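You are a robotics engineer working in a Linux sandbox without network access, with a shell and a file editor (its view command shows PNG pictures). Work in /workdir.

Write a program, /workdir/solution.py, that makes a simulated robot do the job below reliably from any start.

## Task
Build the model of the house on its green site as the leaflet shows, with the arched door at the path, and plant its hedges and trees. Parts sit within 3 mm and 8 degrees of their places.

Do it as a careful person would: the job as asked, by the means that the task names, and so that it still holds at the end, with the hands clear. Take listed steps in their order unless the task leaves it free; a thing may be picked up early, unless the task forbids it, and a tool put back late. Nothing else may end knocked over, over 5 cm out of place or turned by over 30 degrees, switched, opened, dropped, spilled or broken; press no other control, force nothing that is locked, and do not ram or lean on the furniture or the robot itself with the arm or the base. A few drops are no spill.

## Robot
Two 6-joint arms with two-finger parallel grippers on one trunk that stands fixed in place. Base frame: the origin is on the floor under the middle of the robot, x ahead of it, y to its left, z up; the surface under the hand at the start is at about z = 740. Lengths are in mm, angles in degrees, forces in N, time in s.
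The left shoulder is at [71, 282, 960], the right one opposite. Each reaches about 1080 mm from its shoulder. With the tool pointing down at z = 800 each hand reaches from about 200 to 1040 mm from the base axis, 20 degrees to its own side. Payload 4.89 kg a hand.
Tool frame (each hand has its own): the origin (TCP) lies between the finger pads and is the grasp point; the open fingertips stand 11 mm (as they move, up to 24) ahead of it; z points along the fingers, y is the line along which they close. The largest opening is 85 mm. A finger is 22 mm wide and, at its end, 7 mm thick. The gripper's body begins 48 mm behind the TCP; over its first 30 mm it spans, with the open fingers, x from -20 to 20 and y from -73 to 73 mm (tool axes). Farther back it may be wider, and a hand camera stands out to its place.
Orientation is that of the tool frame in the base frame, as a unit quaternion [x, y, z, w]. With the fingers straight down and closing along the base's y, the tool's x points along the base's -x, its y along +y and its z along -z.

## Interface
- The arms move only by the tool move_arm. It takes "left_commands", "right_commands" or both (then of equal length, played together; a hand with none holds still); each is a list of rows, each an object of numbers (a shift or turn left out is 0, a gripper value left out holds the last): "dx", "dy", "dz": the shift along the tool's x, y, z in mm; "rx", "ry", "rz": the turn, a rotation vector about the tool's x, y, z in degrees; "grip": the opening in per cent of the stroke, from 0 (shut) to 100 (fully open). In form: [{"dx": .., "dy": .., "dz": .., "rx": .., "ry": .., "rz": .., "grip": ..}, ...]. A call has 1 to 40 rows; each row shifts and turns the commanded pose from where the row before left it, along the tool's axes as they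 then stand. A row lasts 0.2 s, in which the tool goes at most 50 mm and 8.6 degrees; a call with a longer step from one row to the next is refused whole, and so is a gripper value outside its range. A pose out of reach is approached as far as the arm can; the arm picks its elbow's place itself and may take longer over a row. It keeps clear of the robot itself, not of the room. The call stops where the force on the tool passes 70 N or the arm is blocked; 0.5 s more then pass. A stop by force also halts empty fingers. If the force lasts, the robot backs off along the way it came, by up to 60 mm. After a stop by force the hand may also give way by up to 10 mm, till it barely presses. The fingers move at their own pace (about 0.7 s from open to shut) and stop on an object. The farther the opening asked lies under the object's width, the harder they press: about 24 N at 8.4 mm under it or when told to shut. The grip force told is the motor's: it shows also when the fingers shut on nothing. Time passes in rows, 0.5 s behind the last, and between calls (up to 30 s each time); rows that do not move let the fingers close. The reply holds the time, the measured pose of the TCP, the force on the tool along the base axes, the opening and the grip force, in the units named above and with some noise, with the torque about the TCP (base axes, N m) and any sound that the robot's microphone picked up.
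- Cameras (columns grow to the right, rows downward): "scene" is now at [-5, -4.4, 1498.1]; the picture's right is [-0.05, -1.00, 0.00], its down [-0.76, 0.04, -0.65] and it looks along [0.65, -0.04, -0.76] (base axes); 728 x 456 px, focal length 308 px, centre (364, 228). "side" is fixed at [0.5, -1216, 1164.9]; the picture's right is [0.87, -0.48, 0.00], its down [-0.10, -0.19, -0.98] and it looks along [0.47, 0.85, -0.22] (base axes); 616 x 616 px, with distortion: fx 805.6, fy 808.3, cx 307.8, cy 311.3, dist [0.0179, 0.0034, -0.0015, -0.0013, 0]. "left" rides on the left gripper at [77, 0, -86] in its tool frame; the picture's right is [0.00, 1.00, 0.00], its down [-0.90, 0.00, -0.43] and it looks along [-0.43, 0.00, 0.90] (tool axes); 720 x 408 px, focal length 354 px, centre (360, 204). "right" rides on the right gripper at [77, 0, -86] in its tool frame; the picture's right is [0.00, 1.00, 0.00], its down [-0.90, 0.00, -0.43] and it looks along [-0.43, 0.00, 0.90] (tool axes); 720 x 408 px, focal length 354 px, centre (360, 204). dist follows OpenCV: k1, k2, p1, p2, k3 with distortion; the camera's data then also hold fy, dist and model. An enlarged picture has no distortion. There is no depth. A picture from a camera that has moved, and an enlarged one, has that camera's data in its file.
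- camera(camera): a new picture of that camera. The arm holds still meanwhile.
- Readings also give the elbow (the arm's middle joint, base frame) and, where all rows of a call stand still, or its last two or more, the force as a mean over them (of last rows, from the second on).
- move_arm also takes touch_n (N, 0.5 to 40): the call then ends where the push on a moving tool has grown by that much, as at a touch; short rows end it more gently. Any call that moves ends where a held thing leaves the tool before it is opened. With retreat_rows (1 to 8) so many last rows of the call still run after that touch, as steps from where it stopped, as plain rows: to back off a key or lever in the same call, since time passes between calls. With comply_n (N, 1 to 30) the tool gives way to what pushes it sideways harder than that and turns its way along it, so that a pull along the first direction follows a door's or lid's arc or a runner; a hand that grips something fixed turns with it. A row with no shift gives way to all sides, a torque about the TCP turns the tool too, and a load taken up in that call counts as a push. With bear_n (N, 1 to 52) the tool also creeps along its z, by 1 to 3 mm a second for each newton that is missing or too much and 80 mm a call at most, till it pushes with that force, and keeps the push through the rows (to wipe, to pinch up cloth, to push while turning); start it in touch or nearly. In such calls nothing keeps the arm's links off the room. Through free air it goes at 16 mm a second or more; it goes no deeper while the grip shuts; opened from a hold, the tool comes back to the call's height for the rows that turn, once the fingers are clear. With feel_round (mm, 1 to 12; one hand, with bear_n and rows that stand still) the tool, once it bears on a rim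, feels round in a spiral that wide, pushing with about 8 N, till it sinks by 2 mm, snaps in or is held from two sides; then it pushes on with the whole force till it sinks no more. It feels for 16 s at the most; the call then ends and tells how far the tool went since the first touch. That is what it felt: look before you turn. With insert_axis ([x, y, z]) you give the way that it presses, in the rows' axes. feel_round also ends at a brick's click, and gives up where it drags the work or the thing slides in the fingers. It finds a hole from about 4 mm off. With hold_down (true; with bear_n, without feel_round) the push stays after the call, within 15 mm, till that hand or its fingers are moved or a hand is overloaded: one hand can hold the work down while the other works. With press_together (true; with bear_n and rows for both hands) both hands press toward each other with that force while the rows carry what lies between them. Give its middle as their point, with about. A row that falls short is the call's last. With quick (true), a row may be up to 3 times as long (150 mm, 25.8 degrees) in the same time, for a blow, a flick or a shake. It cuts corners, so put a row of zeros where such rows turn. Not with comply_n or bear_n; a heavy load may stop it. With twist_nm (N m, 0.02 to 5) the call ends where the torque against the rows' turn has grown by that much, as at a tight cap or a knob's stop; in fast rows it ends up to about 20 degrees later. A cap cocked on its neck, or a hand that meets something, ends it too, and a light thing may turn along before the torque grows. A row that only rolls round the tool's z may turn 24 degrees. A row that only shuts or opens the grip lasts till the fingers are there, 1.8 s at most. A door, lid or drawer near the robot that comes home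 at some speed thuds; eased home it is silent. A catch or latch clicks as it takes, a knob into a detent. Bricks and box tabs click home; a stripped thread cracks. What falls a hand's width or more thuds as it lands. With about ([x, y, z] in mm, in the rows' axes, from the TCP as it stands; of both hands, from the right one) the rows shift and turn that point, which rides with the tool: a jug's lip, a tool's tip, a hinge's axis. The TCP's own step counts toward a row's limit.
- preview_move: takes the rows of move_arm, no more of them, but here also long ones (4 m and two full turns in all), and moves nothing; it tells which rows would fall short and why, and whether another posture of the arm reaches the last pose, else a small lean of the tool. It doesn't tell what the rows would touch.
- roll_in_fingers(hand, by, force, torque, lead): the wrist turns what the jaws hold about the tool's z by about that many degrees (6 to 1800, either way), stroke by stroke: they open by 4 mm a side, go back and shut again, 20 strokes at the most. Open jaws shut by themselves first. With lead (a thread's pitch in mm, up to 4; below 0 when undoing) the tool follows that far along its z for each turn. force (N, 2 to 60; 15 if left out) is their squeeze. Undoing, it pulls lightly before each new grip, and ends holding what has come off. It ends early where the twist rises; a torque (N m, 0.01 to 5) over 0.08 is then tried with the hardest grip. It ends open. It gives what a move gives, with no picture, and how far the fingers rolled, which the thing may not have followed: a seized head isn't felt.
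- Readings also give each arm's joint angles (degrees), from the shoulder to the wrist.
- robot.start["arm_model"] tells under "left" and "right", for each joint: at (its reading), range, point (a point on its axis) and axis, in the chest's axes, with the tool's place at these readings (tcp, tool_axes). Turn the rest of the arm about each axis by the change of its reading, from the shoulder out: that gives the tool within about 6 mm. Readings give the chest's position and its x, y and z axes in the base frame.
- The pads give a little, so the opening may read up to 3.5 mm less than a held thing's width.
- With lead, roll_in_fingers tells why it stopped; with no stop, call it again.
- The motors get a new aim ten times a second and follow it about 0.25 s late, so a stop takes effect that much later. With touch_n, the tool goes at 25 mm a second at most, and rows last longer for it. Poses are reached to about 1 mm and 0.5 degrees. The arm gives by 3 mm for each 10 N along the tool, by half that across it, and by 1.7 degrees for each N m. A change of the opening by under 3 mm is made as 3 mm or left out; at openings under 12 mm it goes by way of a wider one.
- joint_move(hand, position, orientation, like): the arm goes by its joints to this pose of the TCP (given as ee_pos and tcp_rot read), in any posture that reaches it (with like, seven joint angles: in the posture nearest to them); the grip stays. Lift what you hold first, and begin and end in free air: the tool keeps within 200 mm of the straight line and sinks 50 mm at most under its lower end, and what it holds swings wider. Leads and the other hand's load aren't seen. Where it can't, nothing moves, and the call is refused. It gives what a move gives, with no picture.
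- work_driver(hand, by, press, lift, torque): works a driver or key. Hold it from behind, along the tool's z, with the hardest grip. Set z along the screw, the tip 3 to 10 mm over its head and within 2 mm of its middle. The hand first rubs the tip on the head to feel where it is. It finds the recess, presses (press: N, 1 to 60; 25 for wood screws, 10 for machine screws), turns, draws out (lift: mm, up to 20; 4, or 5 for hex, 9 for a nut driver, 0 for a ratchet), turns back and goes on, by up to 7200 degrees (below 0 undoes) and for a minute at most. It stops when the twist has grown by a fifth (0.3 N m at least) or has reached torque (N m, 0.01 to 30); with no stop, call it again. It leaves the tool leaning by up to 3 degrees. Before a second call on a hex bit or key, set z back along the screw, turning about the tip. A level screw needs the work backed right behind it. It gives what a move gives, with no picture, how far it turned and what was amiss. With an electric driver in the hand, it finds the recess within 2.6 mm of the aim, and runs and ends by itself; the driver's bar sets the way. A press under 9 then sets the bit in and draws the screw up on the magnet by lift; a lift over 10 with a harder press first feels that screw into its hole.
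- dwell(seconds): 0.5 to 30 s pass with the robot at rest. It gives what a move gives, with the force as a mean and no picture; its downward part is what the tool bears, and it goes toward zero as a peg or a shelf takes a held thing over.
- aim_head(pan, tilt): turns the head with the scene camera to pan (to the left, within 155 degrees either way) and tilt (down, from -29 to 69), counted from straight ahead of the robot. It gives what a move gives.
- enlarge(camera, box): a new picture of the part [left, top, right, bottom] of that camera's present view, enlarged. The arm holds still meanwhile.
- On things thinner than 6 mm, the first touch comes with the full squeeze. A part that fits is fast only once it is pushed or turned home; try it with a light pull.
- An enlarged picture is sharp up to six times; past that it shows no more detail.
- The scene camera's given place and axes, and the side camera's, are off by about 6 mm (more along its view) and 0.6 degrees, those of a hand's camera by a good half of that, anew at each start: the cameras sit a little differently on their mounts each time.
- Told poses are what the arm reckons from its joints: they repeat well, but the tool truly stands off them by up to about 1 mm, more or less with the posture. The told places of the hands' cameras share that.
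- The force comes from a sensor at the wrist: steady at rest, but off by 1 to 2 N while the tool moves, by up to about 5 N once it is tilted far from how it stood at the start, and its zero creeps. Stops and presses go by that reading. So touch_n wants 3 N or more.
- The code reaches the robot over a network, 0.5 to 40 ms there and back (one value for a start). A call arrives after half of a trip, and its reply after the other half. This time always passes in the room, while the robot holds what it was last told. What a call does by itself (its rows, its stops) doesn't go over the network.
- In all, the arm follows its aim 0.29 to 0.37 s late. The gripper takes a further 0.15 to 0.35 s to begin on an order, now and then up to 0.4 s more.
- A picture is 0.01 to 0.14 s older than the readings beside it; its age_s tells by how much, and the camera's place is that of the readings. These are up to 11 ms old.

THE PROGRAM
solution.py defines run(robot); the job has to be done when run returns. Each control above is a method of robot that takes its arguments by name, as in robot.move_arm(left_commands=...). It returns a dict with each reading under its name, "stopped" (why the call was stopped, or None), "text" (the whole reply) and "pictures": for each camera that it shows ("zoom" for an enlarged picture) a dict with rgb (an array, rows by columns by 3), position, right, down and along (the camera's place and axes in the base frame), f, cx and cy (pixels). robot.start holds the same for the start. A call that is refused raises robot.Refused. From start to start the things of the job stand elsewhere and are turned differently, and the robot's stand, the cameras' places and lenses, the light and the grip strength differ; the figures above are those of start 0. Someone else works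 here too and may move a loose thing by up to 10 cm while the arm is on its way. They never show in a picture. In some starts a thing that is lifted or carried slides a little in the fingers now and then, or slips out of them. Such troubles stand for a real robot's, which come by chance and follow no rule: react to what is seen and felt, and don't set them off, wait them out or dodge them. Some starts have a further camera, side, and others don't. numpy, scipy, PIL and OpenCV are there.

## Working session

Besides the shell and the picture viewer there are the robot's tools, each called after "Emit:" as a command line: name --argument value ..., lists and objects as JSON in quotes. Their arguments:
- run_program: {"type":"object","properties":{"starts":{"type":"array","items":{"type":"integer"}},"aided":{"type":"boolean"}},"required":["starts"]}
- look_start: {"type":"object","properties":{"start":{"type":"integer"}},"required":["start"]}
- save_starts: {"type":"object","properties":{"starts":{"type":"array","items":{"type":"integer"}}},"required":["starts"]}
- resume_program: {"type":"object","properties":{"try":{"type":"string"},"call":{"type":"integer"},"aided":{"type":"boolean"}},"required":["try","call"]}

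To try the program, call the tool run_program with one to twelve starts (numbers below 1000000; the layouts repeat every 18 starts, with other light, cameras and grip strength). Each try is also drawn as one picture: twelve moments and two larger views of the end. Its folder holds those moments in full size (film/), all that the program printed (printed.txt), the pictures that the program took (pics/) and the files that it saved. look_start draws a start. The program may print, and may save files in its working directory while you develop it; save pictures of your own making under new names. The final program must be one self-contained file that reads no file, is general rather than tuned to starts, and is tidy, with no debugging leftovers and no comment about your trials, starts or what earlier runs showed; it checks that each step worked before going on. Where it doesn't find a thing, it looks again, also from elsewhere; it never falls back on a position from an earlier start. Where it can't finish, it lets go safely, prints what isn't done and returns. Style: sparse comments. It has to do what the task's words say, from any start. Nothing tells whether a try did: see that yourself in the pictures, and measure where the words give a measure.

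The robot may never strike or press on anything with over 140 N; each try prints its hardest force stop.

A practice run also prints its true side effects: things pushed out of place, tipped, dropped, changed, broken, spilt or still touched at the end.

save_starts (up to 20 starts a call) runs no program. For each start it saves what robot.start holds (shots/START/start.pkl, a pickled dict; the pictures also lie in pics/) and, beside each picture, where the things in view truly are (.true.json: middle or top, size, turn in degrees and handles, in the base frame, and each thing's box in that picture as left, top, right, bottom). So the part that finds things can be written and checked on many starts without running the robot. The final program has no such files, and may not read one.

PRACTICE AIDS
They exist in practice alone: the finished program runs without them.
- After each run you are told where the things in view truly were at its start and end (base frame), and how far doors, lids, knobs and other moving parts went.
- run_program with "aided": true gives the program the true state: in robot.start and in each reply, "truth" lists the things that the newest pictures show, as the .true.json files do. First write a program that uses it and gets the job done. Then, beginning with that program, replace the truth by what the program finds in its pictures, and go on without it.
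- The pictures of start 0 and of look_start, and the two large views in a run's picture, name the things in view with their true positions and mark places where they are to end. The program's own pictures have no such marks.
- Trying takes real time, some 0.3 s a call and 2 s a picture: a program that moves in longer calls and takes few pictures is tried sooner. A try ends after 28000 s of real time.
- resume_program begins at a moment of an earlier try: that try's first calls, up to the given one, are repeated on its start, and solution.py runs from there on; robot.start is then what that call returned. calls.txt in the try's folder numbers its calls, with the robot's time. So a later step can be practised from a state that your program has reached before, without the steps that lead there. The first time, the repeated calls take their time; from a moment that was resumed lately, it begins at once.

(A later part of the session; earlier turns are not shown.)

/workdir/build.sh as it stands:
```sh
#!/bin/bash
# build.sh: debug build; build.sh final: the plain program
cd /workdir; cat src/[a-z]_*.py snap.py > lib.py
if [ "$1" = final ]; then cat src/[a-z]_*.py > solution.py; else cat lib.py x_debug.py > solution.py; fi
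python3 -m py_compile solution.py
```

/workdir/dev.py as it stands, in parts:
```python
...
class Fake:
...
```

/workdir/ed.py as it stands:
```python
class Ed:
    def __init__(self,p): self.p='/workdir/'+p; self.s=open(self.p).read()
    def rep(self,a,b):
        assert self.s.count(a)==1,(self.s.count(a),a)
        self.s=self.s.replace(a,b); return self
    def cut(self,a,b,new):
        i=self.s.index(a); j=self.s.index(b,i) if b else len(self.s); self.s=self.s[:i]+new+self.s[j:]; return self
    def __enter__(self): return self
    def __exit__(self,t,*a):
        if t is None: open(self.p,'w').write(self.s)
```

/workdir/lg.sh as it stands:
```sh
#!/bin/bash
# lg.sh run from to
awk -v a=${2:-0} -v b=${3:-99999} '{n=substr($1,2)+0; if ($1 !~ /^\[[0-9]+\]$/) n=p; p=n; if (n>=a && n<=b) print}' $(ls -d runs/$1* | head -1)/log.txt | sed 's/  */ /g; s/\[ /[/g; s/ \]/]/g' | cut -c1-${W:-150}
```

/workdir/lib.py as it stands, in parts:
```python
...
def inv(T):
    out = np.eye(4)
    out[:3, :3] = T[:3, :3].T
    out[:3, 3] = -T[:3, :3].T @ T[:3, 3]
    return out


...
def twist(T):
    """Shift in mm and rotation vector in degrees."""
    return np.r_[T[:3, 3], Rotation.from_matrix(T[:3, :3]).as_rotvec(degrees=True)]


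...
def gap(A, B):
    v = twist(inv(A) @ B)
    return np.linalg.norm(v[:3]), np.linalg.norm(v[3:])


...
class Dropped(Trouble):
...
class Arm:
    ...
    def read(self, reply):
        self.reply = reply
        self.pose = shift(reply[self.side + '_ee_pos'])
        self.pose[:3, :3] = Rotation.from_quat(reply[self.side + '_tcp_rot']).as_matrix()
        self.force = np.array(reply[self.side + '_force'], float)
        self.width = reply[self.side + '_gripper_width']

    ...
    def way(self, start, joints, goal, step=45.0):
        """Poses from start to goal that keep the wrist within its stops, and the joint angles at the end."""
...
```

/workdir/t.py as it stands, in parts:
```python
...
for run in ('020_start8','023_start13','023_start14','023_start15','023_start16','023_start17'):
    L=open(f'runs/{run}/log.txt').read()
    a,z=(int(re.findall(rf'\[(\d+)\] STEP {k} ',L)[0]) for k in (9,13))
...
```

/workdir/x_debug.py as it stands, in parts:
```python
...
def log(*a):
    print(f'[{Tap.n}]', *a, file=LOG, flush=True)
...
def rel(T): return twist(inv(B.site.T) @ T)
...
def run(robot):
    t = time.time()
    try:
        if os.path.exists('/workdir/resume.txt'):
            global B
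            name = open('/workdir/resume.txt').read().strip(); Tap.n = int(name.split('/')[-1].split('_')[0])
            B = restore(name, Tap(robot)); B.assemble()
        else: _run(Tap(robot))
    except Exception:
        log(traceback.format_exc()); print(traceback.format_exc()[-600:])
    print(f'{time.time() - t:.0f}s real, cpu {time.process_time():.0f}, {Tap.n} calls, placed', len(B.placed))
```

```bash
cd /workdir && sed -n 1,40p x_debug.py | cut -c1-220; sed -n '/^_co/,/^def run/p' x_debug.py | cut -c1-220
```

```text
os.makedirs('o', exist_ok=True)
LOG = open('log.txt', 'w')
def log(*a):
    print(f'[{Tap.n}]', *a, file=LOG, flush=True)
class Tap:
    n = 0
    truth = None
    def __init__(self, robot):
        self.robot, self.Refused = robot, robot.Refused
        self.start = robot.start
        self.out = open('replies.pkl', 'wb'); self.keep(robot.start)
    def keep(self, r):
        r = dict(r); r['pictures'] = {k: {a: b for a, b in v.items() if a != 'rgb'} for k, v in r.get('pictures', {}).items()}
        pickle.dump(r, self.out); self.out.flush()
    def __getattr__(self, name):
        def call(**k):
            r = getattr(self.robot, name)(**k); Tap.n += 1; self.keep(r)
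            if r.get('truth'): Tap.truth = r['truth']
            return r
        return call
def wrap(cls, name, after):
    f = getattr(cls, name)
    def g(self, *a, **k):
        t = time.process_time(); r = f(self, *a, **k); after(self, r, time.process_time() - t, *a, **k); return r
    setattr(cls, name, g)
def rel(T): return twist(inv(B.site.T) @ T)
NAMES = {'porch column': 'column', 'flat roof': 'roof'}
def true_miss(part):
    out = []
    for t in Tap.truth or []:
        if NAMES.get(t['name'], t['name']) == part.kind.name:
            out.append(np.r_[part.middle - t['centre'], t['tilt']])
    return min(out, key=lambda v: np.abs(v[:3]).sum()) if out else ''
def after_send(a, ok, t, poses, rest=0, **o):
    want = poses[-1] if poses else a.aim
    log('  send', a.side[0], len(poses), o.get('touch_n', ''), 'miss', a.pose[:3, 3] - want[:3, 3], twist(a.pose @ inv(want))[3:], 'F', a.force, 'T', np.round(np.array(a.reply[a.side + '_wrist_torque']) * 100).astype(int
wrap(Arm, 'send', after_send)
wrap(Arm, 'grip', lambda a, r, t, o: log('  grip', o, a.width, a.force, a.reply['stopped'] or ''))
_co = Builder.carry_out
def co(self, number):
    log('STEP', number, LEAFLET[number][0].name); snapshot(self, f'o/{Tap.n}_step.pkl')
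    try: _co(self, number)
    except Trouble as e:
        log('TROUBLE', e); raise
    if os.path.exists('/workdir/stop.txt') and number >= int(open('/workdir/stop.txt').read()): log('DONE', number); raise SystemError
    log('DONE', number, np.array(LEAFLET[number][0].miss(self.placed[number].T, self.place(number, True))))
Builder.carry_out = co
_init = Builder.__init__
def init(self, robot):
    global B
    B = self; _init(self, robot)
Builder.__init__ = init
_run = run
def run(robot):
```

```bash
cd /workdir && python3 - <<'E'
from ed import Ed
with Ed('x_debug.py') as e:
    e.rep("_run = run\n",'''import random
_go, DROPPED = Arm.go, set()
def go(self, *goals, step=45.0):
    key = len(B.placed)
    if self.load and key not in DROPPED and os.path.exists('/workdir/drop.txt'):
        DROPPED.add(key)
        if random.random() < float(open('/workdir/drop.txt').read()):
            poses, joints, start = [], self.joints, self.aim
            for goal in goals:
                if max(gap(start, goal)) > 0.2:
                    more, joints = self.way(start, joints, goal, step); poses, start = poses + more + [goal] * 2, goal
            poses = poses[:40]; k = random.randrange(len(poses)); poses = poses[:k + 3]
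            rows = [dict(zip(('dx', 'dy', 'dz', 'rx', 'ry', 'rz'), twist(inv(A) @ C).tolist())) for A, C in zip([self.aim] + poses, poses)]
            rows[k]['grip'] = min(100, (self.width + 10) / 0.85)
            self.read(self.robot.move_arm(**{self.side + '_commands': rows + [{}]})); self.aim = self.pose
            part, self.load = self.load, None; part.T = self.pose @ inv(self.hold)
            log('TEST DROP', part.kind.name, k, rel(part.T)[:3]); raise Dropped(part)
    return _go(self, *goals, step=step)
Arm.go = go
_run = run
''')
    e.rep("    t = time.time()\n    try:\n        if os.path","    t = time.time()\n    if os.path.exists('/workdir/drop.txt'): globals()['print'] = (lambda p: lambda *a, **k: p(*a, **k) if k or not str(a[0]).endswith('fingers') else None)(print)\n    try:\n        if os.path")
E
./build.sh; echo 0.35 > drop.txt
```

```text
(no output)
```

Emit:
run_program --starts '[501,502,503,504,505,506,507,508]' --aided true

```text
start 501: the program ran to its end; ended at 1618 s after 832 calls; force stops 0; side effects: none; picture: runs/031_start501/film.png
truly, at the start (base frame, mm): arched wall middle [763.0, 192.0, 788.0], turned -90.0 degrees; stone wall middle [720.0, 192.0, 788.0], turned -90.0 degrees; long slatted wall middle [677.0, 192.0, 782.0], turned -90.0 degrees; long slatted wall middle [634.0, 192.0, 782.0], turned -90.0 degrees; short white wall middle [763.0, 334.0, 788.0], turned -90.0 degrees; tall glazed wall middle [720.0, 334.0, 788.0], turned -90.0 degrees; short slatted wall middle [677.0, 334.0, 782.0], turned -90.0 degrees; low glazed wall middle [634.0, 334.0, 782.0], turned -90.0 degrees; partition middle [591.0, 334.0, 784.0], turned -90.0 degrees; staircase middle [473.0, 364.0, 779.0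], turned -166.0 degrees; porch column middle [515.0, 356.0, 790.0], turned -90.0 degrees; porch column middle [515.0, 304.0, 790.0], turned -90.0 degrees; canopy floor middle [703.0, -322.0, 777.0], turned -90.0 degrees; flat roof middle [530.0, -322.0, 768.0], turned -90.0 degrees; chimney middle [580.0, 247.0, 774.0], turned 50.0 degrees; hedge middle [496.0, 58.0, 764.0], turned -111.0 degrees
truly, at the end (base frame, mm): arched wall middle [649.0, -50.0, 799.0], turned -90.0 degrees; stone wall middle [751.0, -50.0, 799.0], turned 90.0 degrees; long slatted wall middle [751.0, -50.0, 862.0], turned 90.0 degrees; long slatted wall middle [649.0, -50.0, 862.0], turned 90.0 degrees; short white wall middle [700.0, 17.0, 799.0], turned 180.0 degrees; tall glazed wall middle [700.0, -117.0, 799.0], turned 0.0 degrees; short slatted wall middle [700.0, 17.0, 862.0], turned 0.0 degrees; low glazed wall middle [700.0, -118.0, 862.0], turned 0.0 degrees; partition middle [700.0, -68.0, 795.0], turned 0.0 degrees; staircase middle [700.0, -12.0, 795.0], turned -90.0 degrees; porch column middle [616.0, 10.0, 797.0], turned -17.0 degrees; porch column middle [616.0, -110.0, 797.0], turned -90.0 degrees; canopy floor middle [682.0, -51.0, 852.0], turned -90.0 degrees; flat roof middle [700.0, -50.0, 900.0], turned -90.0 degrees; chimney middle [728.0, -5.0, 913.0], turned 91.0 degrees; hedge middle [573.0, 25.0, 780.0], turned -90.0 degrees
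The house is built and planted.
3931s real, cpu 994, 832 calls, placed 20

start 502: the program ran to its end; ended at 1562 s after 935 calls; force stops 0; side effects: none; picture: runs/031_start502/film.png
truly, at the start (base frame, mm): arched wall middle [763.0, 192.0, 788.0], turned -90.0 degrees; stone wall middle [720.0, 192.0, 788.0], turned -90.0 degrees; long slatted wall middle [677.0, 192.0, 782.0], turned -90.0 degrees; long slatted wall middle [634.0, 192.0, 782.0], turned -90.0 degrees; short white wall middle [763.0, 334.0, 788.0], turned -90.0 degrees; tall glazed wall middle [720.0, 334.0, 788.0], turned -90.0 degrees; short slatted wall middle [677.0, 334.0, 782.0], turned -90.0 degrees; low glazed wall middle [634.0, 334.0, 782.0], turned -90.0 degrees; partition middle [591.0, 334.0, 784.0], turned -90.0 degrees; staircase middle [509.0, 173.0, 779.0], turned 115.0 degrees; porch column middle [515.0, 356.0, 790.0], turned -90.0 degrees; porch column middle [515.0, 304.0, 790.0], turned -90.0 degrees; canopy floor middle [694.0, -317.0, 777.0], turned 11.0 degrees; flat roof middle [530.0, -322.0, 768.0], turned -90.0 degrees; chimney middle [568.0, 258.0, 774.0], turned 139.0 degrees; hedge middle [473.0, 98.0, 764.0], turned -62.0 degrees
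truly, at the end (base frame, mm): arched wall middle [649.0, -50.0, 799.0], turned -90.0 degrees; stone wall middle [751.0, -50.0, 799.0], turned 90.0 degrees; long slatted wall middle [751.0, -48.0, 862.0], turned 90.0 degrees; long slatted wall middle [649.0, -48.0, 862.0], turned 90.0 degrees; short white wall middle [700.0, 18.0, 799.0], turned 180.0 degrees; tall glazed wall middle [700.0, -117.0, 799.0], turned 0.0 degrees; short slatted wall middle [700.0, 16.0, 862.0], turned 180.0 degrees; low glazed wall middle [701.0, -118.0, 862.0], turned 0.0 degrees; partition middle [700.0, -68.0, 795.0], turned 0.0 degrees; staircase middle [700.0, -12.0, 795.0], turned -90.0 degrees; porch column middle [616.0, 10.0, 797.0], turned -105.0 degrees; porch column middle [616.0, -110.0, 797.0], turned -64.0 degrees; canopy floor middle [682.0, -49.0, 852.0], turned -90.0 degrees; flat roof middle [699.0, -51.0, 903.0], turned -89.0 degrees; chimney middle [726.0, -5.0, 917.0], turned 0.0 degrees; hedge middle [473.0, 98.0, 764.0], turned -62.0 degrees
chimney: it does not sit right
chimney: it does not sit right
chimney: it does not sit right
chimney: it does not sit right
chimney: it does not sit right
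chimney: it does not sit right
chimney: it does not sit right
chimney: it does not sit right
Stopped: it does not sit right
Not in place: chimney, cypress, round tree, round tree, hedge, hedge
3531s real, cpu 787, 935 calls, placed 14

start 503: the program ran to its end; ended at 1200 s after 285 calls; force stops 0; side effects: none; picture: runs/031_start503/film.png
truly, at the start (base frame, mm): arched wall middle [763.0, 242.0, 788.0], turned -90.0 degrees; stone wall middle [720.0, 242.0, 788.0], turned -90.0 degrees; long slatted wall middle [677.0, 242.0, 782.0], turned -90.0 degrees; long slatted wall middle [634.0, 242.0, 782.0], turned -90.0 degrees; short white wall middle [763.0, 384.0, 788.0], turned -90.0 degrees; tall glazed wall middle [720.0, 384.0, 788.0], turned -90.0 degrees; short slatted wall middle [677.0, 384.0, 782.0], turned -90.0 degrees; low glazed wall middle [634.0, 384.0, 782.0], turned -90.0 degrees; partition middle [591.0, 384.0, 784.0], turned -90.0 degrees; staircase middle [498.0, 313.0, 779.0], turned -78.0 degrees; porch column middle [515.0, 406.0, 790.0], turned -90.0 degrees; porch column middle [515.0, 354.0, 790.0], turned -90.0 degrees; canopy floor middle [703.0, -272.0, 777.0], turned -90.0 degrees; flat roof middle [516.0, -275.0, 768.0], turned -15.0 degrees; chimney middle [558.0, 298.0, 774.0], turned 76.0 degrees; hedge middle [468.0, 117.0, 764.0], turned 92.0 degrees
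truly, at the end (base frame, mm): arched wall middle [763.0, 242.0, 788.0], turned -90.0 degrees; stone wall middle [720.0, 242.0, 788.0], turned -90.0 degrees; long slatted wall middle [677.0, 242.0, 782.0], turned -90.0 degrees; long slatted wall middle [634.0, 242.0, 782.0], turned -90.0 degrees; short white wall middle [763.0, 384.0, 788.0], turned -90.0 degrees; tall glazed wall middle [720.0, 384.0, 788.0], turned -90.0 degrees; short slatted wall middle [677.0, 384.0, 782.0], turned -90.0 degrees; low glazed wall middle [637.0, 384.0, 782.0], turned -90.0 degrees; partition middle [622.0, 356.0, 779.0], turned -90.0 degrees; staircase middle [498.0, 313.0, 779.0], turned -78.0 degrees; porch column middle [515.0, 406.0, 790.0], turned -90.0 degrees; porch column middle [515.0, 354.0, 790.0], turned -90.0 degrees; canopy floor middle [703.0, -272.0, 777.0], turned -90.0 degrees; flat roof middle [516.0, -275.0, 768.0], turned -15.0 degrees; chimney middle [558.0, 298.0, 774.0], turned 76.0 degrees; hedge middle [468.0, 117.0, 764.0], turned 92.0 degrees
partition: it is not where it was
partition: it is not where it was
partition: it is not where it was
partition: it is not where it was
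partition: it is not where it was
partition: it is not where it was
partition: it is not where it was
partition: it is not where it was
Stopped: it is not where it was
Not in place: partition, staircase, stone wall, arched wall, tall glazed wall, short white wall, column, column, canopy floor, long slatted wall, long slatted wall, low glazed wall, short slatted wall, roof, chimney, cypress, round tree, round tree, hedge, hedge
4714s real, cpu 1780, 285 calls, placed 0

start 504: the program ran to its end; ended at 1821 s after 499 calls; force stops 0; side effects: none; picture: runs/031_start504/film.png
truly, at the start (base frame, mm): arched wall middle [763.0, 192.0, 788.0], turned -90.0 degrees; stone wall middle [720.0, 192.0, 788.0], turned -90.0 degrees; long slatted wall middle [677.0, 192.0, 782.0], turned -90.0 degrees; long slatted wall middle [634.0, 192.0, 782.0], turned -90.0 degrees; short white wall middle [763.0, 334.0, 788.0], turned -90.0 degrees; tall glazed wall middle [720.0, 334.0, 788.0], turned -90.0 degrees; short slatted wall middle [677.0, 334.0, 782.0], turned -90.0 degrees; low glazed wall middle [634.0, 334.0, 782.0], turned -90.0 degrees; partition middle [591.0, 334.0, 784.0], turned -90.0 degrees; staircase middle [510.0, 144.0, 779.0], turned -34.0 degrees; porch column middle [515.0, 356.0, 790.0], turned -90.0 degrees; porch column middle [515.0, 304.0, 790.0], turned -90.0 degrees; canopy floor middle [698.0, -347.0, 777.0], turned 9.0 degrees; flat roof middle [530.0, -322.0, 768.0], turned -90.0 degrees; chimney middle [565.0, 235.0, 774.0], turned -90.0 degrees; hedge middle [516.0, 66.0, 764.0], turned -89.0 degrees
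truly, at the end (base frame, mm): arched wall middle [750.0, -50.0, 799.0], turned 90.0 degrees; stone wall middle [733.0, -31.0, 807.0], turned 85.0 degrees; long slatted wall middle [677.0, 192.0, 782.0], turned -90.0 degrees; long slatted wall middle [634.0, 192.0, 782.0], turned -90.0 degrees; short white wall middle [763.0, 334.0, 788.0], turned -90.0 degrees; tall glazed wall middle [720.0, 334.0, 788.0], turned -90.0 degrees; short slatted wall middle [677.0, 334.0, 782.0], turned -90.0 degrees; low glazed wall middle [634.0, 334.0, 782.0], turned -90.0 degrees; partition middle [697.0, -68.0, 798.0], turned 0.0 degrees; staircase middle [699.0, -12.0, 795.0], turned -91.0 degrees; porch column middle [515.0, 356.0, 790.0], turned -90.0 degrees; porch column middle [515.0, 304.0, 790.0], turned -90.0 degrees; canopy floor middle [698.0, -347.0, 777.0], turned 9.0 degrees; flat roof middle [530.0, -322.0, 768.0], turned -90.0 degrees; chimney middle [565.0, 235.0, 774.0], turned -90.0 degrees; hedge middle [516.0, 66.0, 764.0], turned -89.0 degrees
stone wall: stopped on the way
arched wall: it is not where it was
arched wall: there is no room to grip it
arched wall: it is not where it was
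arched wall: it is not to be seen
arched wall: it is not to be seen
Stopped: it is not to be seen
Not in place: arched wall, tall glazed wall, short white wall, column, column, canopy floor, long slatted wall, long slatted wall, low glazed wall, short slatted wall, roof, chimney, cypress, round tree, round tree, hedge, hedge
6816s real, cpu 3703, 499 calls, placed 3

start 505: the program ran to its end; ended at 2136 s after 1061 calls; force stops 0; side effects: none; picture: runs/031_start505/film.png
truly, at the start (base frame, mm): arched wall middle [763.0, 192.0, 788.0], turned -90.0 degrees; stone wall middle [720.0, 192.0, 788.0], turned -90.0 degrees; long slatted wall middle [677.0, 192.0, 782.0], turned -90.0 degrees; long slatted wall middle [634.0, 192.0, 782.0], turned -90.0 degrees; short white wall middle [763.0, 334.0, 788.0], turned -90.0 degrees; tall glazed wall middle [720.0, 334.0, 788.0], turned -90.0 degrees; short slatted wall middle [677.0, 334.0, 782.0], turned -90.0 degrees; low glazed wall middle [634.0, 334.0, 782.0], turned -90.0 degrees; partition middle [591.0, 334.0, 784.0], turned -90.0 degrees; staircase middle [456.0, 336.0, 779.0], turned -136.0 degrees; porch column middle [515.0, 356.0, 790.0], turned -90.0 degrees; porch column middle [515.0, 304.0, 790.0], turned -90.0 degrees; canopy floor middle [703.0, -322.0, 777.0], turned -90.0 degrees; flat roof middle [530.0, -322.0, 768.0], turned -90.0 degrees; chimney middle [565.0, 235.0, 774.0], turned -90.0 degrees; hedge middle [481.0, -30.0, 764.0], turned 6.0 degrees
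truly, at the end (base frame, mm): arched wall middle [649.0, -50.0, 799.0], turned -90.0 degrees; stone wall middle [751.0, -50.0, 799.0], turned 90.0 degrees; long slatted wall middle [750.0, -50.0, 862.0], turned 90.0 degrees; long slatted wall middle [648.0, -51.0, 862.0], turned 90.0 degrees; short white wall middle [700.0, 17.0, 799.0], turned -180.0 degrees; tall glazed wall middle [700.0, -117.0, 799.0], turned 0.0 degrees; short slatted wall middle [699.0, 17.0, 862.0], turned 0.0 degrees; low glazed wall middle [699.0, -117.0, 862.0], turned -180.0 degrees; partition middle [700.0, -68.0, 795.0], turned 0.0 degrees; staircase middle [700.0, -12.0, 795.0], turned -90.0 degrees; porch column middle [616.0, 10.0, 797.0], turned 19.0 degrees; porch column middle [616.0, -110.0, 797.0], turned 11.0 degrees; canopy floor middle [681.0, -50.0, 852.0], turned -90.0 degrees; flat roof middle [700.0, -50.0, 900.0], turned -90.0 degrees; chimney middle [727.0, -4.0, 913.0], turned 0.0 degrees; hedge middle [573.0, 25.0, 780.0], turned 90.0 degrees
staircase: it is not where it was
long slatted wall: it is not where it was
chimney: there is no room to grip it
chimney: there is no room to grip it
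The house is built and planted.
4456s real, cpu 1155, 1061 calls, placed 20

start 506: the program ran to its end; ended at 1902 s after 844 calls; force stops 0; side effects: none; picture: runs/031_start506/film.png
truly, at the start (base frame, mm): arched wall middle [763.0, 142.0, 788.0], turned -90.0 degrees; stone wall middle [720.0, 142.0, 788.0], turned -90.0 degrees; long slatted wall middle [677.0, 142.0, 782.0], turned -90.0 degrees; long slatted wall middle [634.0, 142.0, 782.0], turned -90.0 degrees; short white wall middle [763.0, 284.0, 788.0], turned -90.0 degrees; tall glazed wall middle [720.0, 284.0, 788.0], turned -90.0 degrees; short slatted wall middle [677.0, 284.0, 782.0], turned -90.0 degrees; low glazed wall middle [634.0, 284.0, 782.0], turned -90.0 degrees; partition middle [591.0, 284.0, 784.0], turned -90.0 degrees; staircase middle [511.0, 135.0, 779.0], turned -13.0 degrees; porch column middle [515.0, 306.0, 790.0], turned -90.0 degrees; porch column middle [515.0, 254.0, 790.0], turned -90.0 degrees; canopy floor middle [703.0, -372.0, 777.0], turned -90.0 degrees; flat roof middle [518.0, -392.0, 768.0], turned -176.0 degrees; chimney middle [587.0, 211.0, 774.0], turned 40.0 degrees; hedge middle [471.0, -31.0, 764.0], turned 95.0 degrees
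truly, at the end (base frame, mm): arched wall middle [649.0, -100.0, 799.0], turned -90.0 degrees; stone wall middle [751.0, -100.0, 799.0], turned 90.0 degrees; long slatted wall middle [648.0, -101.0, 862.0], turned 90.0 degrees; long slatted wall middle [751.0, -101.0, 862.0], turned -90.0 degrees; short white wall middle [700.0, -33.0, 799.0], turned 0.0 degrees; tall glazed wall middle [700.0, -167.0, 799.0], turned 0.0 degrees; short slatted wall middle [700.0, -34.0, 862.0], turned 0.0 degrees; low glazed wall middle [700.0, -168.0, 862.0], turned 0.0 degrees; partition middle [700.0, -118.0, 795.0], turned 180.0 degrees; staircase middle [700.0, -62.0, 795.0], turned -90.0 degrees; porch column middle [616.0, -40.0, 797.0], turned -90.0 degrees; porch column middle [616.0, -160.0, 797.0], turned -90.0 degrees; canopy floor middle [681.0, -101.0, 852.0], turned -90.0 degrees; flat roof middle [700.0, -100.0, 900.0], turned -90.0 degrees; chimney middle [728.0, -54.0, 913.0], turned 90.0 degrees; hedge middle [471.0, -31.0, 764.0], turned 95.0 degrees
round tree: there is no room to grip it
round tree: there is no room to grip it
round tree: there is no room to grip it
round tree: there is no room to grip it
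round tree: there is no room to grip it
round tree: there is no room to grip it
round tree: there is no room to grip it
round tree: there is no room to grip it
Stopped: there is no room to grip it
Not in place: round tree, hedge, hedge
4276s real, cpu 1213, 844 calls, placed 17

start 507: the program ran to its end; ended at 1759 s after 913 calls; force stops 0; side effects: none; picture: runs/031_start507/film.png
truly, at the start (base frame, mm): arched wall middle [813.0, 142.0, 788.0], turned -90.0 degrees; stone wall middle [770.0, 142.0, 788.0], turned -90.0 degrees; long slatted wall middle [727.0, 142.0, 782.0], turned -90.0 degrees; long slatted wall middle [684.0, 142.0, 782.0], turned -90.0 degrees; short white wall middle [813.0, 284.0, 788.0], turned -90.0 degrees; tall glazed wall middle [770.0, 284.0, 788.0], turned -90.0 degrees; short slatted wall middle [727.0, 284.0, 782.0], turned -90.0 degrees; low glazed wall middle [684.0, 284.0, 782.0], turned -90.0 degrees; partition middle [641.0, 284.0, 784.0], turned -90.0 degrees; staircase middle [545.0, 32.0, 779.0], turned 51.0 degrees; porch column middle [565.0, 306.0, 790.0], turned -90.0 degrees; porch column middle [565.0, 254.0, 790.0], turned -90.0 degrees; canopy floor middle [753.0, -372.0, 777.0], turned -90.0 degrees; flat roof middle [571.0, -380.0, 768.0], turned -161.0 degrees; chimney middle [652.0, 206.0, 774.0], turned -52.0 degrees; hedge middle [557.0, -77.0, 764.0], turned 81.0 degrees
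truly, at the end (base frame, mm): arched wall middle [699.0, -100.0, 799.0], turned -90.0 degrees; stone wall middle [801.0, -100.0, 799.0], turned 90.0 degrees; long slatted wall middle [801.0, -101.0, 862.0], turned 90.0 degrees; long slatted wall middle [698.0, -101.0, 862.0], turned 90.0 degrees; short white wall middle [749.0, -33.0, 799.0], turned 0.0 degrees; tall glazed wall middle [750.0, -167.0, 799.0], turned -180.0 degrees; short slatted wall middle [750.0, -33.0, 862.0], turned 0.0 degrees; low glazed wall middle [749.0, -168.0, 862.0], turned 180.0 degrees; partition middle [750.0, -118.0, 795.0], turned 180.0 degrees; staircase middle [750.0, -62.0, 795.0], turned -90.0 degrees; porch column middle [666.0, -40.0, 797.0], turned -101.0 degrees; porch column middle [666.0, -160.0, 797.0], turned -90.0 degrees; canopy floor middle [731.0, -101.0, 852.0], turned -90.0 degrees; flat roof middle [749.0, -100.0, 900.0], turned -90.0 degrees; chimney middle [777.0, -55.0, 913.0], turned 0.0 degrees; hedge middle [623.0, -25.0, 780.0], turned 90.0 degrees
canopy floor: a wall under it leans
canopy floor: a wall under it leans
The house is built and planted.
3419s real, cpu 758, 913 calls, placed 20

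start 508: the program ran to its end; ended at 1689 s after 865 calls; force stops 0; side effects: none; picture: runs/031_start508/film.png
truly, at the start (base frame, mm): arched wall middle [863.0, 292.0, 788.0], turned -90.0 degrees; stone wall middle [820.0, 292.0, 788.0], turned -90.0 degrees; long slatted wall middle [777.0, 292.0, 782.0], turned -90.0 degrees; long slatted wall middle [734.0, 292.0, 782.0], turned -90.0 degrees; short white wall middle [863.0, 434.0, 788.0], turned -90.0 degrees; tall glazed wall middle [820.0, 434.0, 788.0], turned -90.0 degrees; short slatted wall middle [777.0, 434.0, 782.0], turned -90.0 degrees; low glazed wall middle [734.0, 434.0, 782.0], turned -90.0 degrees; partition middle [691.0, 434.0, 784.0], turned -90.0 degrees; staircase middle [568.0, 176.0, 779.0], turned -107.0 degrees; porch column middle [615.0, 456.0, 790.0], turned -90.0 degrees; porch column middle [615.0, 404.0, 790.0], turned -90.0 degrees; canopy floor middle [796.0, -241.0, 777.0], turned 12.0 degrees; flat roof middle [630.0, -222.0, 768.0], turned -90.0 degrees; chimney middle [660.0, 402.0, 774.0], turned 128.0 degrees; hedge middle [575.0, 108.0, 764.0], turned -7.0 degrees
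truly, at the end (base frame, mm): arched wall middle [749.0, 50.0, 799.0], turned -90.0 degrees; stone wall middle [851.0, 50.0, 799.0], turned 90.0 degrees; long slatted wall middle [851.0, 49.0, 862.0], turned -90.0 degrees; long slatted wall middle [749.0, 49.0, 862.0], turned -90.0 degrees; short white wall middle [799.0, 117.0, 799.0], turned -180.0 degrees; tall glazed wall middle [799.0, -17.0, 799.0], turned 0.0 degrees; short slatted wall middle [799.0, 116.0, 862.0], turned 0.0 degrees; low glazed wall middle [799.0, -18.0, 862.0], turned 0.0 degrees; partition middle [800.0, 32.0, 795.0], turned 180.0 degrees; staircase middle [800.0, 88.0, 795.0], turned -90.0 degrees; porch column middle [716.0, 110.0, 797.0], turned -90.0 degrees; porch column middle [716.0, -10.0, 797.0], turned -11.0 degrees; canopy floor middle [782.0, 49.0, 852.0], turned -90.0 degrees; flat roof middle [799.0, 49.0, 900.0], turned -90.0 degrees; chimney middle [827.0, 96.0, 913.0], turned 180.0 degrees; hedge middle [673.0, 125.0, 780.0], turned -90.0 degrees
The house is built and planted.
3182s real, cpu 663, 865 calls, placed 20
```

```bash
cd /workdir && rm drop.txt; grep -c "TEST DROP" runs/031*/log.txt | tr '\n' ' '; echo; W=150 ./lg.sh 031_start502 | grep -E "DROP|TROUBLE|HUNT|DONE|askew|measure|STRAI" | awk '/DONE 7/{p=1} p' | grep -vE "measure" | head -40 | sed 's/array//g' | cut -c1-120
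```

```text
runs/031_start501/log.txt:9 runs/031_start502/log.txt:5 runs/031_start503/log.txt:1 runs/031_start504/log.txt:3 runs/031_start505/log.txt:6 runs/031_start506/log.txt:6 runs/031_start507/log.txt:7 runs/031_start508/log.txt:5 
[360] DONE 7 [0.4 0.2]
[365] askew 0 0.3
[365] askew 2 0.1
[365] askew 3 0.2
[365] askew 4 1.8
[365] askew 5 0.7
[391] DONE 8 [0.3 0.1]
[423] DONE 9 [0.7 0.4]
[454] DONE 10 [0.6 0.2]
[489] DONE 11 [0.3 0.3]
[501] TEST DROP short slatted wall 12 [-5.6 146.6 140.6]
[501] TROUBLE it slipped out of the fingers
[511] HUNT 60s short slatted wall missing 0 (([-10.7, 201.3, 15.7]), 1, ([0.1, 1. , -1. , 0.]))
[548] DONE 12 [1.5 0.2]
[553] askew 9 0.2
[553] askew 10 0.0
[553] askew 11 0.2
[553] askew 12 0.1
[579] DONE 13 [0.2 0.2]
[592] TEST DROP chimney 18 [27.6 45.3 148.8]
[592] TROUBLE it slipped out of the fingers
[602] HUNT 35s chimney missing 0 (([32. , 45.3, 140.9]), 13, ([-0.3, 0.9, -0.8, 12.]))
[694] TROUBLE it does not sit right
[728] TROUBLE it does not sit right
[762] TROUBLE it does not sit right
[796] TROUBLE it does not sit right
[830] TROUBLE it does not sit right
[864] TROUBLE it does not sit right
[899] TROUBLE it does not sit right
[933] TROUBLE it does not sit right
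```

```bash
cd /workdir && python3 - <<'E'
from dev import *
ims=[]
for run,n,k in (('031_start503',50,'zoom'),('031_start503',50,'left'),('031_start504',0,''),('031_start506',0,'')):
    f=Fake('runs/'+run,0)
    L=open(f'runs/{run}/log.txt').read().split('\n')
    d=[int(l[1:l.index(']')]) for l in L if 'TEST DROP' in l]
    print(run,[l[:60] for l in L if 'TEST DROP' in l])
E
W=150 ./lg.sh 031_start503 | grep -E "DROP|TROUBLE|HUNT|DONE|plan|inspect" | head -14 | sed 's/array//g' | cut -c1-130;  W=150 ./lg.sh 031_start504 | grep -E "DROP|TROUBLE|HUNT|DONE|plan|inspect|STOP|PUT|STAND" | awk '/DONE 1/{p=1} p' | head -24 | sed 's/array//g' | cut -c1-130;  W=150 ./lg.sh 031_start506 | grep -E "DROP|TROUBLE|HUNT|DONE|plan|inspect|STOP|PUT|WAY" | awk '/DONE 15/{p=1} p' | head -22 | sed 's/array//g' | cut -c1-130
```

```text
031_start503 ['[53] TEST DROP partition 4 [-84.  290.7  60.8]']
031_start503 ['[53] TEST DROP partition 4 [-84.  290.7  60.8]']
031_start504 ['[53] TEST DROP partition 8 [-50.6 167.3  60.2]', '[129] TEST DROP staircase 0 [-189.8  194.    43.5]', '[181] TEST DROP stone wall 26 [49.1  0.3 75.3]']
031_start506 ['[53] TEST DROP partition 8 [-49.9 167.5  61.4]', '[199] TEST DROP tall glazed wall 18 [ -2.7 -67.4  85.1]', '[443] TEST DROP long slatted wall 1 [-159.9  240.8  132.9]', '[498] TEST DROP low glazed wall 2 [-66.4 383.9 150.5]', '[614] TEST DROP roof 5 [-151.7 -243.7  147.4]', '[754] TEST DROP round tree 11 [  39.4 -121.9  107.4]']
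[42] plan 1s left 6.0 [0. 0. 31.] w6 stance 0.1 t0 o16
[46] inspect 1s [-109. 383.6 -18.9 -0.3 -0. -90.1] [0.9 -1.3 -0.2 0.]
[46] plan 0s left 5.6 [0. 0. 31.] w6 stance -0.3 t0 o16
[53] TEST DROP partition 4 [-84. 290.7 60.8]
[53] TROUBLE it slipped out of the fingers
[64] HUNT 87s partition missing 1
[67] plan 2s right 49.6 [0. -1.2 44.8] w60 stance 12.3 t42 o70
[71] TROUBLE it is not where it was
[81] HUNT 68s partition missing 1
[84] plan 2s right 43.2 [0. -0.8 44.5] w60 stance 10.8 t27 o70
[88] TROUBLE it is not where it was
[98] HUNT 86s partition missing 1
[101] plan 2s right 49.8 [0. -1.2 44.8] w60 stance 12.4 t42 o70
[105] TROUBLE it is not where it was
[169] DONE 1 [0.2 0.4]
[169] plan 0s left 8.4 [0. 0. 39.] w6 stance 0.6 t1 o16
[174] inspect 1s [22.3 241.8 -19.1 1.4 -1.7 -90.1] [2.3 -0.2 -0.5 0.]
[174] plan 0s left 7.5 [0. 0. 39.] w6 stance -0.3 t2 o16
[181] TEST DROP stone wall 26 [49.1 0.3 75.3]
[181] TROUBLE it slipped out of the fingers
[192] HUNT 83s stone wall missing 1
[195] plan 4s None
[202] STAND UP True [62.5 243. -18.8 0.1 0.2 -90.1]
[217] send l 4 14 miss [3.3 0.3 5.3] [-0.6 -0.9 0.3] F [6.5 2. 7.3] T [-31 -47 17] w 6.1 STOP None[22.5 53. 57.9 114.4 82.6 113.1]
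[219] send l 39 miss [-3.1 -0.9 -5.2] [0.7 0.8 -0.3] F [0.7 0. 0.] T [-1 11 2] w 6.1 STOP None[27.4 58.5 42.3 96.7 97.4 -62.6]
[219] TROUBLE stopped on the way
[221] send l 38 4 miss [0.7 -0. 82.] [0.1 0. -0.] F [0.3 0. 0.5] T [4 6 2] w 6.1 STOP the force on the tool changed by as much as 
[223] PUT DOWN
[234] HUNT 100s stone wall missing 0 (([-96.4, 240. , 11.2]), 0, ([-132.3, 221.1, -21.2, 15.]))
[237] plan 0s left 8.8 [0. 0. 39.] w6 stance 2.1 t0 o16
[241] inspect 1s [-96.4 240.3 -22. 0.1 0. 89.6] [-132.3 221.5 -21.4 15.]
[241] plan 0s left 8.4 [0. 0. 39.] w6 stance 1.7 t0 o16
[267] DONE 2 [0.1 0.2]
[267] plan 1s left 8.9 [0. 0. 39.] w6 stance 0.2 t0 o16
[272] TROUBLE it is not where it was
[281] HUNT 135s arched wall missing 1
[284] plan 3s None
[284] STAND UP False [20.1 239.9 -15.5 -30.3 -25.7 85.3]
[712] DONE 15 [0.5 0.4]
[712] plan 1s right 26.6 [8.7 0. 48.] w39 stance 2.0 t18 o49
[717] inspect 1s [41.9 -422.2 -15.9 -72. 34.5 -52.9] 
[717] plan 0s right 21.8 [7.1 0. 45.9] w39 stance 4.3 t31 o49
[729] send r 7 7 miss [-0.4 -0.6 9.1] [-0.1 -0.2 -0.] F [0.8 0. -1.2] T [-16 -17 4] w 38.9 STOP the force on the tool changed by a
[742] DONE 16 [0.2 0.7]
[742] plan 0s right 7.6 [0. 0. 43.] w39 stance 0.1 t1 o49
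[747] inspect 1s [-74.2 -415.5 -17.5 -0.9 -0.8 -0.] 
[747] plan 0s right 7.2 [0. 0. 43.] w39 stance -0.3 t1 o49
[754] TEST DROP round tree 11 [39.4 -121.9 107.4]
[754] TROUBLE it slipped out of the fingers
[764] HUNT 10s round tree missing 0 (([118.8, -64.9, -19.]), 76, '')
[767] plan 10s None
[767] WAY OUT 21s [-0. -78.] [-0. -126.] [-0. -48.] [0. 30.]
[767] TROUBLE there is no room to grip it
[775] HUNT 24s round tree missing 0 (([119.1, -64.5, -19.8]), 76, '')
[778] plan 9s None
[778] WAY OUT 18s [-0. -126.] [-0. -78.] [-0. -48.] [-0. -30.]
[778] TROUBLE there is no room to grip it
[786] HUNT 24s round tree missing 0 (([119. , -64.5, -19.6]), 76, '')
[789] plan 9s None
[789] WAY OUT 18s [-0. -126.] [-0. -78.] [-0. -48.] [-0. -30.]
```

```bash
cd /workdir && ls && wc -l src/*.py && cat build.sh && ls runs
```

```text
__pycache__
build.sh
cal7.pkl
cal7b.pkl
col.py
colours.pkl
colours2.pkl
dev.py
dimfit.py
ed.py
end.py
ev.py
exp_base.py
explore_base.py
fit2.py
fit3.py
fit3h.py
fit_site.py
h0.txt
h1.txt
hreg.py
hset.pkl
hset.py
leaf.py
lean.py
lg.sh
lib.py
lib_old.py
m1.py
m2.py
m3.py
m4.py
ov.py
pics
runs
shots
snap.py
solution.py
src
src_v1
src_v2
start0
t.py
t10.py
t11.py
t12.py
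t13.py
t14.py
t15.py
t16.py
t17.py
t18.py
t19.py
t2.py
t20.py
t21.py
t22.py
t3.py
t4.py
t5.py
t6.py
t7.py
t8.py
t9.py
tl.py
tools.py
v
x_collect.py
x_debug.py
   578 src/a_core.py
   154 src/b_models.py
    98 src/b_parts.py
   275 src/c_find.py
   205 src/d_arms.py
   166 src/e_plan.py
   339 src/f_bench.py
   449 src/g_build.py
  2264 total
#!/bin/bash
# build.sh: debug build; build.sh final: the plain program
cd /workdir; cat src/[a-z]_*.py snap.py > lib.py
if [ "$1" = final ]; then cat src/[a-z]_*.py > solution.py; else cat lib.py x_debug.py > solution.py; fi
python3 -m py_compile solution.py
002_start1
003_start1
004_start1
005_start1
006_start1
007_start1
008_start1
009_start1
010_start1
011_start0
011_start9
012_start1
012_start2
012_start3
012_start4
012_start5
012_start6
012_start7
012_start8
013_start10
013_start11
013_start12
013_start13
013_start14
013_start15
013_start16
013_start17
014_start1
015_start1
015_start4
016_start1
016_start4
017_start2
017_start3
017_start5
017_start6
018_start2
018_start3
018_start5
018_start6
019_start6
020_start10
020_start11
020_start12
020_start7
020_start8
020_start9
021_start7
022_start7
023_start13
023_start14
023_start15
023_start16
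023_start17
023_start8
024_start8
025_start18
025_start19
025_start20
025_start21
025_start22
025_start23
025_start24
025_start25
025_start27
026_start1000
026_start20001
026_start26
026_start28
026_start29
026_start30
026_start300002
026_start31
026_start32
026_start33
026_start34
026_start35
027_start34
028_start1000
028_start10767
028_start11878
028_start12989
028_start14100
028_start32
028_start4101
028_start5212
028_start6323
028_start7434
028_start8545
028_start9656
029_start108012
029_start126017
029_start144011
029_start162014
029_start18001
029_start180015
029_start198003
029_start216008
029_start36002
029_start54004
029_start72007
029_start90009
030_start54004
031_start501
031_start502
031_start503
031_start504
031_start505
031_start506
031_start507
031_start508
```

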